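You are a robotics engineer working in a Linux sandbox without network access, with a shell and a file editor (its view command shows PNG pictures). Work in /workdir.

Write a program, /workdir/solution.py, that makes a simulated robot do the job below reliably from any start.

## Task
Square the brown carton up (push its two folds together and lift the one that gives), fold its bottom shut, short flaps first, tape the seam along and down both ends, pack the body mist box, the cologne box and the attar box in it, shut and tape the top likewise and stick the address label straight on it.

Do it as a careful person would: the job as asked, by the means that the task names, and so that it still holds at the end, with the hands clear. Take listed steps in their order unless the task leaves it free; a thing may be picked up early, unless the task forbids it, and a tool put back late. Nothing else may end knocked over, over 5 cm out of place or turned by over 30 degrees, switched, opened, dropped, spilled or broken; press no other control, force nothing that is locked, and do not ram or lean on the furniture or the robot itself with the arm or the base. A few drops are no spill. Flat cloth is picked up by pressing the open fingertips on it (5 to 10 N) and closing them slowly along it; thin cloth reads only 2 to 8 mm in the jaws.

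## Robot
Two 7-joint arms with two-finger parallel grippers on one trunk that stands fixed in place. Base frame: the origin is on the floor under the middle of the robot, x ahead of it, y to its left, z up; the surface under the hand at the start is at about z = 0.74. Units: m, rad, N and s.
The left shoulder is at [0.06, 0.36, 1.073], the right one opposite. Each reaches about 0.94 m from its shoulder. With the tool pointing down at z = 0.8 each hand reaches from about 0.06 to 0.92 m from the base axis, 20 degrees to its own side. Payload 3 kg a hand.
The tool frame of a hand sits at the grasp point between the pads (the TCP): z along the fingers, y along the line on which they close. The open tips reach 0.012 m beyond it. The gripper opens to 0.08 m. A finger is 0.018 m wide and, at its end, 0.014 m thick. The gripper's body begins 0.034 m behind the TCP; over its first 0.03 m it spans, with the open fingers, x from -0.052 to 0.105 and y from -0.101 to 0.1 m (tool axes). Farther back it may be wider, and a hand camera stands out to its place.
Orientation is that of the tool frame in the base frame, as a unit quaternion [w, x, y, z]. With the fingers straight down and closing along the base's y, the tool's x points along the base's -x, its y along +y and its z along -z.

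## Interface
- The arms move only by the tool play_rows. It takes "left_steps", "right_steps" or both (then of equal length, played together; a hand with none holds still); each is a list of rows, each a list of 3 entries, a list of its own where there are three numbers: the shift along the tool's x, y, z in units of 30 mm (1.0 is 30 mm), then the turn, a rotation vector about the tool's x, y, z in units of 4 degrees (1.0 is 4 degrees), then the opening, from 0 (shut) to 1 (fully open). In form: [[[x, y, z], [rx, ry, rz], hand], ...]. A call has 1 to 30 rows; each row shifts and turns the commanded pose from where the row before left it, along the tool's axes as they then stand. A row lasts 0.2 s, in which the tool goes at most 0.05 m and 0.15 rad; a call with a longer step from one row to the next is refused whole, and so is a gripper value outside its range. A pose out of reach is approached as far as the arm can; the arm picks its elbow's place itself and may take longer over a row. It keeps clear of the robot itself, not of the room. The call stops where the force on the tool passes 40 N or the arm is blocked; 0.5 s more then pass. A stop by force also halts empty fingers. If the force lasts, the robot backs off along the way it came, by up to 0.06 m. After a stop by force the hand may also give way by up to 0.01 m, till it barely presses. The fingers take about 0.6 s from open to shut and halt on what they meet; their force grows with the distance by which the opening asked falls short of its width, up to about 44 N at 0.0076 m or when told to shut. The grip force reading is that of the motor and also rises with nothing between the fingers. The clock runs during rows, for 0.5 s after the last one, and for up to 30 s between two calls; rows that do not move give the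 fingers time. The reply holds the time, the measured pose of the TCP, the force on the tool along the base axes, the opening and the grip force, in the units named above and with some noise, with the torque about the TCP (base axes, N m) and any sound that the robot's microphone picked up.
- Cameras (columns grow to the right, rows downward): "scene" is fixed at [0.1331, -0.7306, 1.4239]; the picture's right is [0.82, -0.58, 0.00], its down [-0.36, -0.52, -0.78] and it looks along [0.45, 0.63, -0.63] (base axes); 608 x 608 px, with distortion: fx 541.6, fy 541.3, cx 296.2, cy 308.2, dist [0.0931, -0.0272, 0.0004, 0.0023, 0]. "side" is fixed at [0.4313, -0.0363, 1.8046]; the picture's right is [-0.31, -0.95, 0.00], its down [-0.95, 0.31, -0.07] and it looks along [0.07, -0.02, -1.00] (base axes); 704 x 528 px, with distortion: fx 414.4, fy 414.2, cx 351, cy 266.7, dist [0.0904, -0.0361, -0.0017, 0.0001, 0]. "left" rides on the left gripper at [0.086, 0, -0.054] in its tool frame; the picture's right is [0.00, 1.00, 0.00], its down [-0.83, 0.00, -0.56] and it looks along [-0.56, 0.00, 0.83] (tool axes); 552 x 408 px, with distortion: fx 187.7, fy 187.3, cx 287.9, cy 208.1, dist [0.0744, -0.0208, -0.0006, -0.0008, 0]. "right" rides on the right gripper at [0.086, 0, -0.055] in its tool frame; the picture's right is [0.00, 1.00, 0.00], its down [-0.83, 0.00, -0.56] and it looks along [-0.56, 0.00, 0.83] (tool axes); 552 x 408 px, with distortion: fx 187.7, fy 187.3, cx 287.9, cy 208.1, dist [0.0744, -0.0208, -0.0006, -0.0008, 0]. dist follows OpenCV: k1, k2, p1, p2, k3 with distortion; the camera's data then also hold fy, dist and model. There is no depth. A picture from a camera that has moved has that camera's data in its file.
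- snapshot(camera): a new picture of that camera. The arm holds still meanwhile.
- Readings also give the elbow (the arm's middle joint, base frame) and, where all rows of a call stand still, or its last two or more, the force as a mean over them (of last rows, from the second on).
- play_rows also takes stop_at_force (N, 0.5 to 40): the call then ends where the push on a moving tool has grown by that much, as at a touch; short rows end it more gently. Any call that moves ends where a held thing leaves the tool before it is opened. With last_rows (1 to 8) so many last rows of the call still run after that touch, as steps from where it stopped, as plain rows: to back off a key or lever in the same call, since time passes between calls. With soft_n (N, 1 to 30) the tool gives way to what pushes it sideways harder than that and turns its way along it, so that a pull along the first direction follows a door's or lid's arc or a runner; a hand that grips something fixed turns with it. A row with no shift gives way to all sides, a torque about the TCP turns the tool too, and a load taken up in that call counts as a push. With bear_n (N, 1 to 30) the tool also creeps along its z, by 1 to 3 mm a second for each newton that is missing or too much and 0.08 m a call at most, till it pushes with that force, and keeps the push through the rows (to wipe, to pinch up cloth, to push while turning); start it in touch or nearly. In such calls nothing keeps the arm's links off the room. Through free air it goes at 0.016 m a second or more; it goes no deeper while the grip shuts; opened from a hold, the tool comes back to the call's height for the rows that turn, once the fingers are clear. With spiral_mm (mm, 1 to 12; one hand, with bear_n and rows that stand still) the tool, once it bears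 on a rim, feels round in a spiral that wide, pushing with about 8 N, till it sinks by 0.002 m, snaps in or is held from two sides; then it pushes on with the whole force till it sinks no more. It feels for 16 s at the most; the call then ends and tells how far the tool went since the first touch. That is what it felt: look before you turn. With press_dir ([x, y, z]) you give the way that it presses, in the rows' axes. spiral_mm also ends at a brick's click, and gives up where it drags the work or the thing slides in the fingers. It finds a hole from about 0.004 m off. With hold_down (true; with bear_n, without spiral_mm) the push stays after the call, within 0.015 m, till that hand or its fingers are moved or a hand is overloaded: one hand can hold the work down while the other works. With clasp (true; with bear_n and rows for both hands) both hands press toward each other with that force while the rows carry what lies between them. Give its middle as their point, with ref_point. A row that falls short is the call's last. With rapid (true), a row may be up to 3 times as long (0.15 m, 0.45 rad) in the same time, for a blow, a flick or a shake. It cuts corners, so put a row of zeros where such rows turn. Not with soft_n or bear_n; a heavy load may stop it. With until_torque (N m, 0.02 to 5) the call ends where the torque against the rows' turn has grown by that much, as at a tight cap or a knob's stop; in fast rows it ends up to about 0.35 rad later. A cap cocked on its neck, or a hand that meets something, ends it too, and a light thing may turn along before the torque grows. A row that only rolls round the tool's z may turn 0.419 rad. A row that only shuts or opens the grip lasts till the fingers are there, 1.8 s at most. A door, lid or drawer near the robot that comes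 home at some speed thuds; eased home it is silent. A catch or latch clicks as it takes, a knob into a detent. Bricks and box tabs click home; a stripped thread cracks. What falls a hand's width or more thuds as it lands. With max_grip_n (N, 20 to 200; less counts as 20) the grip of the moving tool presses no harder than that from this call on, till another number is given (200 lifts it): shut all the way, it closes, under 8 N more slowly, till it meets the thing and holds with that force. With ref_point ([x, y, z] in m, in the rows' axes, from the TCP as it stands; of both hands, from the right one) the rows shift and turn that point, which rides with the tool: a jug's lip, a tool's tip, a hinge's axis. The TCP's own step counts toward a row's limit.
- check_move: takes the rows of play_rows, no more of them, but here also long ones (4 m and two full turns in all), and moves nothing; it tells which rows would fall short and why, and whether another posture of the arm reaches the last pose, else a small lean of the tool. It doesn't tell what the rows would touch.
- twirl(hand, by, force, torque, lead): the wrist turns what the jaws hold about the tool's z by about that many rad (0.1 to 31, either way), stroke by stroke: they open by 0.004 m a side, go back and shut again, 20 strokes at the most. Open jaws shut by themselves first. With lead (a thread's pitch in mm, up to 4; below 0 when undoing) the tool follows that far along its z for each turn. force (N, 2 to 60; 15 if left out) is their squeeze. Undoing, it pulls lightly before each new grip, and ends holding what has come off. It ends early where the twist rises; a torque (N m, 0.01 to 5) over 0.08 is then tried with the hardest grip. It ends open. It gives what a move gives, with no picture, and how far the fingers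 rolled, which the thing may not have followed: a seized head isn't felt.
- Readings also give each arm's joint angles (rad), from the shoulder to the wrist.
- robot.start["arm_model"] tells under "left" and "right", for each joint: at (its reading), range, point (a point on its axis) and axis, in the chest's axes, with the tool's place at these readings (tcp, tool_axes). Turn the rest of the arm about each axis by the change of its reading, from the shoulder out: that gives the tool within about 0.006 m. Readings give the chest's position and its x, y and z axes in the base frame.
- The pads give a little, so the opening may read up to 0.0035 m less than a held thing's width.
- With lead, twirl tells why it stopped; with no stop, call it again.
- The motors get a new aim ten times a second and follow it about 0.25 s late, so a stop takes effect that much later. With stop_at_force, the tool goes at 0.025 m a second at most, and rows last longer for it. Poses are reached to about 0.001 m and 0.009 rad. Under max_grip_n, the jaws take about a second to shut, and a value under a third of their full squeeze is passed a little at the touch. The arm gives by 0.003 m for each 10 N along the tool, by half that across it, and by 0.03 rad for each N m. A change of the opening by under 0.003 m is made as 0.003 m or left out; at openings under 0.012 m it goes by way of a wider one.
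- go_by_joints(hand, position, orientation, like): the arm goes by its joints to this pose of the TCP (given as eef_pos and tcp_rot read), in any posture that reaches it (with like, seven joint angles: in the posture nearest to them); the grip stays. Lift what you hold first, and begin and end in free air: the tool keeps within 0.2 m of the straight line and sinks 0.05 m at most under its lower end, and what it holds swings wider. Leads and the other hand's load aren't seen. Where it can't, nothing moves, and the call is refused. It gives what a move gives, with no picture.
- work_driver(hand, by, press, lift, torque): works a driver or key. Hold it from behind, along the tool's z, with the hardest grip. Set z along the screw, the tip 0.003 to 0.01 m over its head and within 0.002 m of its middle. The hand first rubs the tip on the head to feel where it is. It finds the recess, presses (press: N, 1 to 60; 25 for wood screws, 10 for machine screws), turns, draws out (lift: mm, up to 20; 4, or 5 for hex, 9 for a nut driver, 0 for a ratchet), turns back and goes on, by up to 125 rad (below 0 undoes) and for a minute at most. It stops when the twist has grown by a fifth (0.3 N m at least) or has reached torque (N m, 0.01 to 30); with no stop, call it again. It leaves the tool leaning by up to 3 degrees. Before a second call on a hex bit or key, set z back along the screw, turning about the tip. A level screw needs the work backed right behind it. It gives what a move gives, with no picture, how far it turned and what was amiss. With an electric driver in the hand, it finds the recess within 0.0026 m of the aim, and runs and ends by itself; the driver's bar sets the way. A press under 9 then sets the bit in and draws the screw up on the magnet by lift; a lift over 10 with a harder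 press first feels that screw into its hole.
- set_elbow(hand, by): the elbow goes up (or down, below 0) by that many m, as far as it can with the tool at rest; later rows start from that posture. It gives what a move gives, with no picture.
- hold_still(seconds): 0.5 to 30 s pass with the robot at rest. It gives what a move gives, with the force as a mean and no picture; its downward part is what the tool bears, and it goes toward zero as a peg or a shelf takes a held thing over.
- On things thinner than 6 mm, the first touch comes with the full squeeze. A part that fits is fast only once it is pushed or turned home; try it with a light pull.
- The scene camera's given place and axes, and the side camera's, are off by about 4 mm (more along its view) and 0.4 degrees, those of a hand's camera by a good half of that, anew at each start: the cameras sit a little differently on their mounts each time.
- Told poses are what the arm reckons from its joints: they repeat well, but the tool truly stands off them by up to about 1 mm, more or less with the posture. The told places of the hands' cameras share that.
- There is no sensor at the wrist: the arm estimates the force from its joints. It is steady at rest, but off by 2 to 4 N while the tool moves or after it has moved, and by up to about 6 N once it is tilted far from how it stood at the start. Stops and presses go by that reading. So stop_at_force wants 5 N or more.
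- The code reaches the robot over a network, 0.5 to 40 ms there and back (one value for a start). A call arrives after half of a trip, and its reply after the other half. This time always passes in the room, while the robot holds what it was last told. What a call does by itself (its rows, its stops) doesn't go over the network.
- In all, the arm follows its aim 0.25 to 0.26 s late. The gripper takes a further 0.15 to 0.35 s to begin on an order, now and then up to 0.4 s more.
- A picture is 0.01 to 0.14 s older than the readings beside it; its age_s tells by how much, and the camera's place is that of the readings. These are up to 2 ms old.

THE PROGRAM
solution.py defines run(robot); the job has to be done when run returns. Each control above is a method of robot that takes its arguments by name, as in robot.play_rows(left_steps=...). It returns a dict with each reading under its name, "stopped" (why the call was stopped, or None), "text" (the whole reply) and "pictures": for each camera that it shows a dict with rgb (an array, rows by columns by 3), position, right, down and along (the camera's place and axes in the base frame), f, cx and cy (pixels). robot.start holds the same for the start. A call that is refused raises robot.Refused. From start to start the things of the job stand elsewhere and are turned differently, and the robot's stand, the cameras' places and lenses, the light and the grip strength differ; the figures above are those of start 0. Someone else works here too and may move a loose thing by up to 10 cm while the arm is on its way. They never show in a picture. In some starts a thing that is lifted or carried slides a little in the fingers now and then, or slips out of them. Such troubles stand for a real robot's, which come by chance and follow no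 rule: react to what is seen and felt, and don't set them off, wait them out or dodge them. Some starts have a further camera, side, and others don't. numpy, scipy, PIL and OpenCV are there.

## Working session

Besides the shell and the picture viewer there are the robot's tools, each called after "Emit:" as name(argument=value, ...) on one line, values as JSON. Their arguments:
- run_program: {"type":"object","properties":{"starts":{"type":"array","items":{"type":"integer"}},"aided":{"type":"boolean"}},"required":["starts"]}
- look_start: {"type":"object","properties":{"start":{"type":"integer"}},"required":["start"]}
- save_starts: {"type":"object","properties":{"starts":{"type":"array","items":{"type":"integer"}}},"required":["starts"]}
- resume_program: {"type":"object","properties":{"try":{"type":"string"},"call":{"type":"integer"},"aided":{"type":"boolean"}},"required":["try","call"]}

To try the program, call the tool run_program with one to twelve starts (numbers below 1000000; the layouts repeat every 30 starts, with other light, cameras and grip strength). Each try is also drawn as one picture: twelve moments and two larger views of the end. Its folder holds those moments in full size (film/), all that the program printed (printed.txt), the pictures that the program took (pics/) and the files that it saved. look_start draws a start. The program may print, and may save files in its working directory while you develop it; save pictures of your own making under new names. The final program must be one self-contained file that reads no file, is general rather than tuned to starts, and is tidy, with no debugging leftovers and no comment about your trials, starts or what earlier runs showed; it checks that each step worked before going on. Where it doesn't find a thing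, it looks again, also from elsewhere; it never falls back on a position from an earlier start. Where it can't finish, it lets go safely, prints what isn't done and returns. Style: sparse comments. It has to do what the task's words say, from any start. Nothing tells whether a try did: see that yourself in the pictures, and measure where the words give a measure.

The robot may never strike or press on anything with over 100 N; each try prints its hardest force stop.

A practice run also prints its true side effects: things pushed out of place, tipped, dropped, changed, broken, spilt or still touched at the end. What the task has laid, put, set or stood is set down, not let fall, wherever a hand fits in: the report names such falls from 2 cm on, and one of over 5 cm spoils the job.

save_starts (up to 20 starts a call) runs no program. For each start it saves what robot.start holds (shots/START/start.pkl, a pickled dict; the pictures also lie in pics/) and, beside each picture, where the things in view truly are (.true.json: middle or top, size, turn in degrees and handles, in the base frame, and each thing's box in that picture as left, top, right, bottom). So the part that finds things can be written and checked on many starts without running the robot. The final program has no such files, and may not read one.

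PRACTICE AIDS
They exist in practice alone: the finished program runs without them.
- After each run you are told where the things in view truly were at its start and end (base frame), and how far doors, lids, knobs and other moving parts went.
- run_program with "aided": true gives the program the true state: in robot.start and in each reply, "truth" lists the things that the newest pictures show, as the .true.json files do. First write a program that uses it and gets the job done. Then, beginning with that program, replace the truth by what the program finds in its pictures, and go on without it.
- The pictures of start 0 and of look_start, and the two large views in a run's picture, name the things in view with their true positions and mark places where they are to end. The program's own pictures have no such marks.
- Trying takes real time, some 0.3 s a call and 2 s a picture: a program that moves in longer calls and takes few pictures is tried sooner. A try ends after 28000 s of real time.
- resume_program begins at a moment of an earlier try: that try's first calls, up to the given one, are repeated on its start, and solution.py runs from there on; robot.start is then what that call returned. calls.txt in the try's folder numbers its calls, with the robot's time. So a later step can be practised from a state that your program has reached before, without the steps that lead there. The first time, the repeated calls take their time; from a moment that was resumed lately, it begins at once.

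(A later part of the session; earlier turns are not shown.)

```bash
cd /workdir && ls && wc -l src/* tools/* old/src/* && cat mk.sh v.sh l.sh py.sh dry.sh
```

```text
__pycache__
dry.sh
l.sh
mk.sh
old
pics
py.sh
runs
shots
solution.py
src
start0
tmp
tools
v.sh
  116 src/a_base.py
   81 src/b_kin.py
  127 src/c_arms.py
   57 src/d_cam.py
   57 src/dev.py
   64 src/e_poses.py
   17 src/x1.py
   88 tools/dry.py
   18 tools/lib.py
   16 tools/mont.py
    7 tools/truth.py
  103 old/src/a_base.py
   84 old/src/b_arms.py
   57 old/src/c_cam.py
   48 old/src/d_kin.py
   71 old/src/dev.py
   38 old/src/x0.py
   32 old/src/x1.py
   29 old/src/x_erect.py
   18 old/src/x_label.py
   32 old/src/x_pack.py
  105 old/src/x_steps.py
 1265 total
#!/bin/bash
cd /workdir; cat src/[a-w]_*.py src/dev.py src/$1.py > solution.py; python3 -m py_compile solution.py
#!/bin/bash
# v.sh cols scale [glob] : montage of latest run's debug pictures
cd /workdir; d=$(ls -d runs/* | tail -1); echo $d; rm -f tmp/a.png; python3 tools/mont.py tmp/a.png $1 $2 $(ls $d/${3:-d*}.png)
#!/bin/bash
cd /workdir; cat $(ls -d runs/* | tail -1)/log.txt | sed -E 's/([LR])\[[^]]*\] F/\1/g; s/ w0\.[0-9]*//g; s/ t=[0-9.]*//'
#!/bin/bash
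# py.sh < script : runs with tools/lib loaded
cd /workdir; rm -f tmp/a.png; (echo "import sys; sys.path.insert(0,'/workdir/tools'); exec(open('/workdir/tools/lib.py').read())"; cat) > tmp/t.py; python3 tmp/t.py
#!/bin/bash
# dry.sh run call
cd /workdir; ./py.sh <<F
import os; exec(open('tools/dry.py').read()); os.makedirs('tmp/dry',exist_ok=True); code=open('solution.py').read(); os.chdir('tmp/dry')
exec(code); d=Dry(*state_at($1,$2)); DRY=d; run(d); print('time',d.clock)
F
```

```bash
cd /workdir && cat src/a_base.py src/b_kin.py src/c_arms.py
```

```text
import itertools
import math

import cv2
import numpy as np
from scipy import ndimage, optimize
from scipy.spatial.transform import Rotation

L, R = HANDS = "left", "right"
SIDE = {L: 1, R: -1}
X, Y, Z = np.eye(3)
rad, deg = math.radians, math.degrees


class Failed(Exception):
    pass


# ---------------------------------------------------------------- geometry

def sin(degrees):
    return math.sin(rad(degrees))


def cos(degrees):
    return math.cos(rad(degrees))


def vec(*a):
    return np.array(a, float)


def unit(v):
    v = np.asarray(v, float)
    return v / np.linalg.norm(v)


def wrap(a, period=360.0):
    return (a + period / 2) % period - period / 2


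def rot(axis, degrees):
    return Rotation.from_rotvec(unit(axis) * rad(degrees)).as_matrix()


def pose(p=(0, 0, 0), r=None):
    t = np.eye(4)
    t[:3, 3] = p
    if r is not None:
        t[:3, :3] = r
    return t


def shift(x=0.0, y=0.0, z=0.0):
    return pose((x, y, z))


def above(t, height):
    return shift(z=height) @ t


def turn(axis, degrees, about=(0, 0, 0)):
    r = rot(axis, degrees)
    return pose(np.asarray(about, float) - r @ np.asarray(about, float), r)


def flat_pose(x, y, z, yaw):
    return pose((x, y, z), rot(Z, yaw))


def inv(t):
    return pose(-t[:3, :3].T @ t[:3, 3], t[:3, :3].T)


def apply(t, p):
    return np.asarray(p, float) @ t[:3, :3].T + t[:3, 3]


def yaw_of(t):
    return deg(math.atan2(t[1, 0], t[0, 0]))


def axes(z, x):
    z = unit(z)
    x = unit(np.asarray(x, float) - np.dot(x, z) * z)
    return np.column_stack([x, np.cross(z, x), z])


def turn_between(a, b):
    return Rotation.from_matrix(a[:3, :3].T @ b[:3, :3]).as_rotvec()


def blend(a, b, f):
    r = a[:3, :3] @ Rotation.from_rotvec(turn_between(a, b) * f).as_matrix()
    return pose(a[:3, 3] + (b[:3, 3] - a[:3, 3]) * f, r)


def gap(a, b):
    return np.linalg.norm(a[:3, 3] - b[:3, 3]), np.linalg.norm(turn_between(a, b))


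def down(yaw):
    """Fingers down; at yaw 0 the camera is on the robot's side of them."""
    return rot(Z, yaw) @ axes(-Z, -X)


def leaning(about_x, about_y, yaw):
    return Rotation.from_rotvec(np.radians([about_x, about_y, 0])).as_matrix() @ down(yaw)


def lean_and_yaw(t, near):
    axis = np.cross(-Z, t[:3, 2])
    size = np.linalg.norm(axis)
    lean = axis[:2] / max(size, 1e-9) * deg(math.atan2(size, -t[2, 2]))
    upright = (leaning(*lean, 0) @ down(0).T).T @ t[:3, :3]
    return np.append(lean, near + wrap(yaw_of(upright) + 180 - near))


# ---------------------------------------------------------------- reach and clearance

EASY = vec(0.2, 0.0, 0.2, 2.2, 0.0, 1.2, -0.8)
EASE = vec(0.5, 0.5, 0.5, 0.25, 0.15, 0.25, 0)


class Chain:
    """One arm's joints, from the model that the robot tells. Works on many poses at once."""

    def __init__(self, model, chest):
        self.at = np.array(model["at"])
        self.low, self.high = np.array(model["range"]).T
        self.points = np.array(model["point"]) + chest
        self.axes = np.array([unit(a) for a in model["axis"]])
        self.tool = pose(np.add(model["tcp"], chest), Rotation.from_matrix(np.array(model["tool_axes"]).T).as_matrix())

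    def forward(self, joints):
        """The tool's places and axes, and each joint's point and axis."""
        r, p = np.tile(np.eye(3), (len(joints), 1, 1)), np.zeros((len(joints), 3))
        points, directions = [], []
        for point, axis, angles in zip(self.points, self.axes, (joints - self.at).T):
            points.append(r @ point + p)
            directions.append(r @ axis)
            r = r @ Rotation.from_rotvec(np.outer(angles, axis)).as_matrix()
            p = points[-1] - r @ point
        return r @ self.tool[:3, 3] + p, r @ self.tool[:3, :3], np.stack(points, 1), np.stack(directions, 1)

    def postures(self, goals):
        """Comfortable joint angles for the poses, and how far these stay from their limits (below 0: out of reach)."""
        goals = np.reshape(goals, (-1, 4, 4))
        q = np.tile(EASY, (len(goals), 1))
        for k in range(24):
            p, r, points, directions = self.forward(q)
            error = np.hstack([goals[:, :3, 3] - p, np.cross(r[:, :, 2], goals[:, :3, 2])])
            columns = np.concatenate([np.cross(directions, p[:, None] - points), directions], 2)
            free = (EASY - q) * EASE * (k < 18)
            wanted = error - np.einsum("nji,nj->ni", columns, free)
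            weights = np.linalg.solve(columns.transpose(0, 2, 1) @ columns + 1e-3 * np.eye(6), wanted[..., None])
            step = (columns @ weights)[..., 0] + free
            q += step / np.maximum(1, np.abs(step).max(1, keepdims=True) / 0.4)
            q[:, :6] = np.clip(q, self.low, self.high)[:, :6]
        p, r, _, directions = self.forward(q)
        sine = (np.cross(r[:, :, 0], goals[:, :3, 0]) * directions[:, 6]).sum(1)
        twist = np.arctan2(sine, (r[:, :, 0] * goals[:, :3, 0]).sum(1))
        q[:, 6] = EASY[6] + wrap(q[:, 6] + twist - EASY[6], 2 * math.pi)
        bent = q[:, 3] - 0.7
        margin = np.minimum(np.minimum(q - self.low, self.high - q).min(1), bent)
        return q, margin - 10 * np.linalg.norm(error, axis=1)


def grid(*ticks):
    return np.array(list(itertools.product(*ticks)), float)


def balls(points, radius):
    return np.column_stack([points, np.full(len(points), radius)])


def moved(frames, shape):
    return np.vstack([np.column_stack([apply(t, shape[:, :3]), shape[:, 3]]) for t in np.reshape(frames, (-1, 4, 4))])


def hand_shape(opening):
    finger = opening / 2 + 0.007
    return np.vstack([
        balls(grid([0], [-finger, finger], [0.004, -0.012, -0.028]), 0.01),
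        balls(grid([-0.011, 0.011], np.linspace(-0.091, 0.091, 11), [-0.044]), 0.01),
        balls(grid([0], np.linspace(-0.075, 0.075, 5), [-0.075]), 0.028),
        balls([(-0.034, 0, -0.064), (0.097, 0, -0.067)], 0.024),
        balls(grid([0], [0], [-0.14, -0.21]), 0.065)])


def clearance(shape, blocks):
    """The least distance between balls and blocks, each given as its middle's pose and its half size."""
    least = 1.0
    for frame, half in blocks:
        q = np.abs(apply(inv(frame), shape[:, :3])) - half
        least = min(least, (np.linalg.norm(np.maximum(q, 0), axis=1) + np.minimum(q.max(1), 0) - shape[:, 3]).min())
    return least


# ---------------------------------------------------------------- arms

class Arms:
    """Turns poses in the base frame into rows and keeps track of what was commanded."""

    def __init__(self, robot):
        self.robot = robot
        self.last = robot.start
        self.chains = {h: Chain(robot.start["arm_model"][h], robot.start["chest position"]) for h in HANDS}
        self.aim = {h: self.measured(h) for h in HANDS}
        self.opening = {h: min(0.08, self.width(h)) for h in HANDS}
        self.jolted = set()
        self.heard = ""

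    def measured(self, hand):
        w, x, y, z = self.last[hand + "_tcp_rot"]
        return pose(self.last[hand + "_eef_pos"], Rotation.from_quat([x, y, z, w]).as_matrix())

    def width(self, hand):
        return self.last[hand + "_grip_width"]

    def force(self, hand):
        return np.array(self.last[hand + "_wrist_force"])

    def joints(self, hand):
        return np.array(self.last[hand + "_joint angles"])

    def play(self, steps, **options):
        """steps: for each hand a list of (pose, opening), one for each row."""
        count = len(next(iter(steps.values())))
        size = math.ceil(count / math.ceil(count / 30))
        self.heard = ""
        for first in range(0, count, size):
            rows = {}
            for hand, path in steps.items():
                at, rows[hand + "_steps"] = self.aim[hand], []
                for t, opening in path[first:first + size]:
                    move = at[:3, :3].T @ (t[:3, 3] - at[:3, 3]) / 0.03
                    spin = np.degrees(turn_between(at, t)) / 4
                    rows[hand + "_steps"].append([move.tolist(), spin.tolist(), min(1.0, float(opening) / 0.08)])
                    at = t
                self.aim[hand], self.opening[hand] = at, opening
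            self.last = self.robot.play_rows(**rows, **options)
            self.heard += " ".join(line for line in self.last["text"].splitlines() if line.startswith("heard"))
            why = self.last["stopped"]
            if not why and any(d > 0.02 or a > 0.15 for d, a in (gap(self.aim[h], self.measured(h)) for h in steps)):
                why = "a pose was out of reach"
            if why:
                self.aim.update({h: self.measured(h) for h in steps})
                self.jolted.update(steps)
                raise Failed(why)

    def move(self, left=None, right=None, speed=0.22, spin=0.7, grip=None, rest=0, **options):
        """Goes through one pose or a list of poses with either hand or both in step."""
        paths = {h: np.reshape(p, (-1, 4, 4)) for h, p in ((L, left), (R, right)) if p is not None}
        opening = {h: self.opening[h] if grip is None else grip for h in paths}
        at = {h: self.aim[h] for h in paths}
        steps = {h: [] for h in paths}
        for k in range(max(map(len, paths.values()))):
            to = {h: p[min(k, len(p) - 1)] for h, p in paths.items()}
            need = max(max(d / speed, a / spin) for d, a in (gap(at[h], to[h]) for h in paths))
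            count = max(1, math.ceil(need / 0.2 - 1e-6))
            for h in paths:
                steps[h] += [(blend(at[h], to[h], (i + 1) / count), opening[h]) for i in range(count)]
            at = to
        for h in paths:
            steps[h] += steps[h][-1:] * rest
        self.play(steps, **options)

    def swing(self, hand, goal):
        """A straight way to the goal that turns the wrist the way round that keeps it within its range."""
        at, chain = self.aim[hand], self.chains[hand]
        start = lean_and_yaw(at, 0)
        end = lean_and_yaw(goal, start[2])
        ways = [[pose(at[:3, 3] + (goal[:3, 3] - at[:3, 3]) * f, leaning(*(start + (e - start) * f)))
                 for f in np.linspace(0, 1, 9)] for e in (end, end - Z * math.copysign(360, end[2] - start[2]))]
        twists = np.unwrap(chain.postures(ways)[0][:, 6].reshape(2, -1))
        twists = twists[:, -1] - twists[:, 0] + self.joints(hand)[6]
        return ways[np.abs(twists - EASY[6]).argmin()]

    def travel(self, left=None, right=None, speed=0.22, spin=0.7, **options):
        """Goes through free air."""
        ways = {h: self.swing(h, goal) for h, goal in ((L, left), (R, right)) if goal is not None}
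        need = max(max(d / speed, a / spin) for way in ways.values() for d, a in map(gap, way, way[1:]))
        stages = np.linspace(0, 8, math.ceil(8 * need / 0.2 + 1e-3) + 1)[1:] - 1e-9
        self.move(**{h: [blend(way[int(s)], way[int(s) + 1], s % 1) for s in stages] for h, way in ways.items()},
                  speed=speed * 1.02, spin=spin * 1.02, **options)
        for hand in self.jolted & set(ways):
            self.aim[hand] = self.measured(hand)
            self.jolted.remove(hand)

    def grip(self, hands, opening, force=200):
        self.move(**{h: self.aim[h] for h in hands}, grip=opening, rest=5, max_grip_n=force)

    def press(self, starts, towards, force, give, reach=0.012, first=0.0):
        """From poses just clear of a thing, the hands go on until each pushes with that force. Returns how far.

        give is how far a hand yields for each newton; the first step is `first` longer.
        """
        self.move(**starts, speed=0.05, rest=2)
        idle = {h: self.force(h) for h in starts}
        depth = {h: first + 0.6 * force * give for h in starts}
        for _ in range(10):
            self.move(**{h: pose(towards[h] * depth[h]) @ starts[h] for h in starts}, speed=0.015, rest=2)
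            missing = {h: force - (idle[h] - self.force(h)) @ towards[h] for h in starts}
            if all(-0.5 * force < m < 0.2 * force for m in missing.values()):
                break
            depth = {h: depth[h] + 0.8 * missing[h] * give for h in starts}
            if max(depth.values()) > first + force * give + reach:
                raise Failed("a hand met nothing where it was to press")
        return depth

    def unwind(self, hand):
        """Brings a twisted arm back to its comfortable posture."""
        t = self.aim[hand]
        easy = self.chains[hand].postures(t)[0][0]
        if np.abs(easy - self.joints(hand)).max() > 0.6:
            x, y, z, w = Rotation.from_matrix(t[:3, :3]).as_quat()
            try:
                self.last = self.robot.go_by_joints(hand=hand, position=t[:3, 3].tolist(), orientation=[w, x, y, z],
                                                    like=easy.tolist())
            except self.robot.Refused:
                self.last = self.robot.set_elbow(hand=hand, by=0.3)
            if self.last["stopped"] or gap(t, self.measured(hand))[0] > 0.004:
                self.aim[hand] = self.measured(hand)
```

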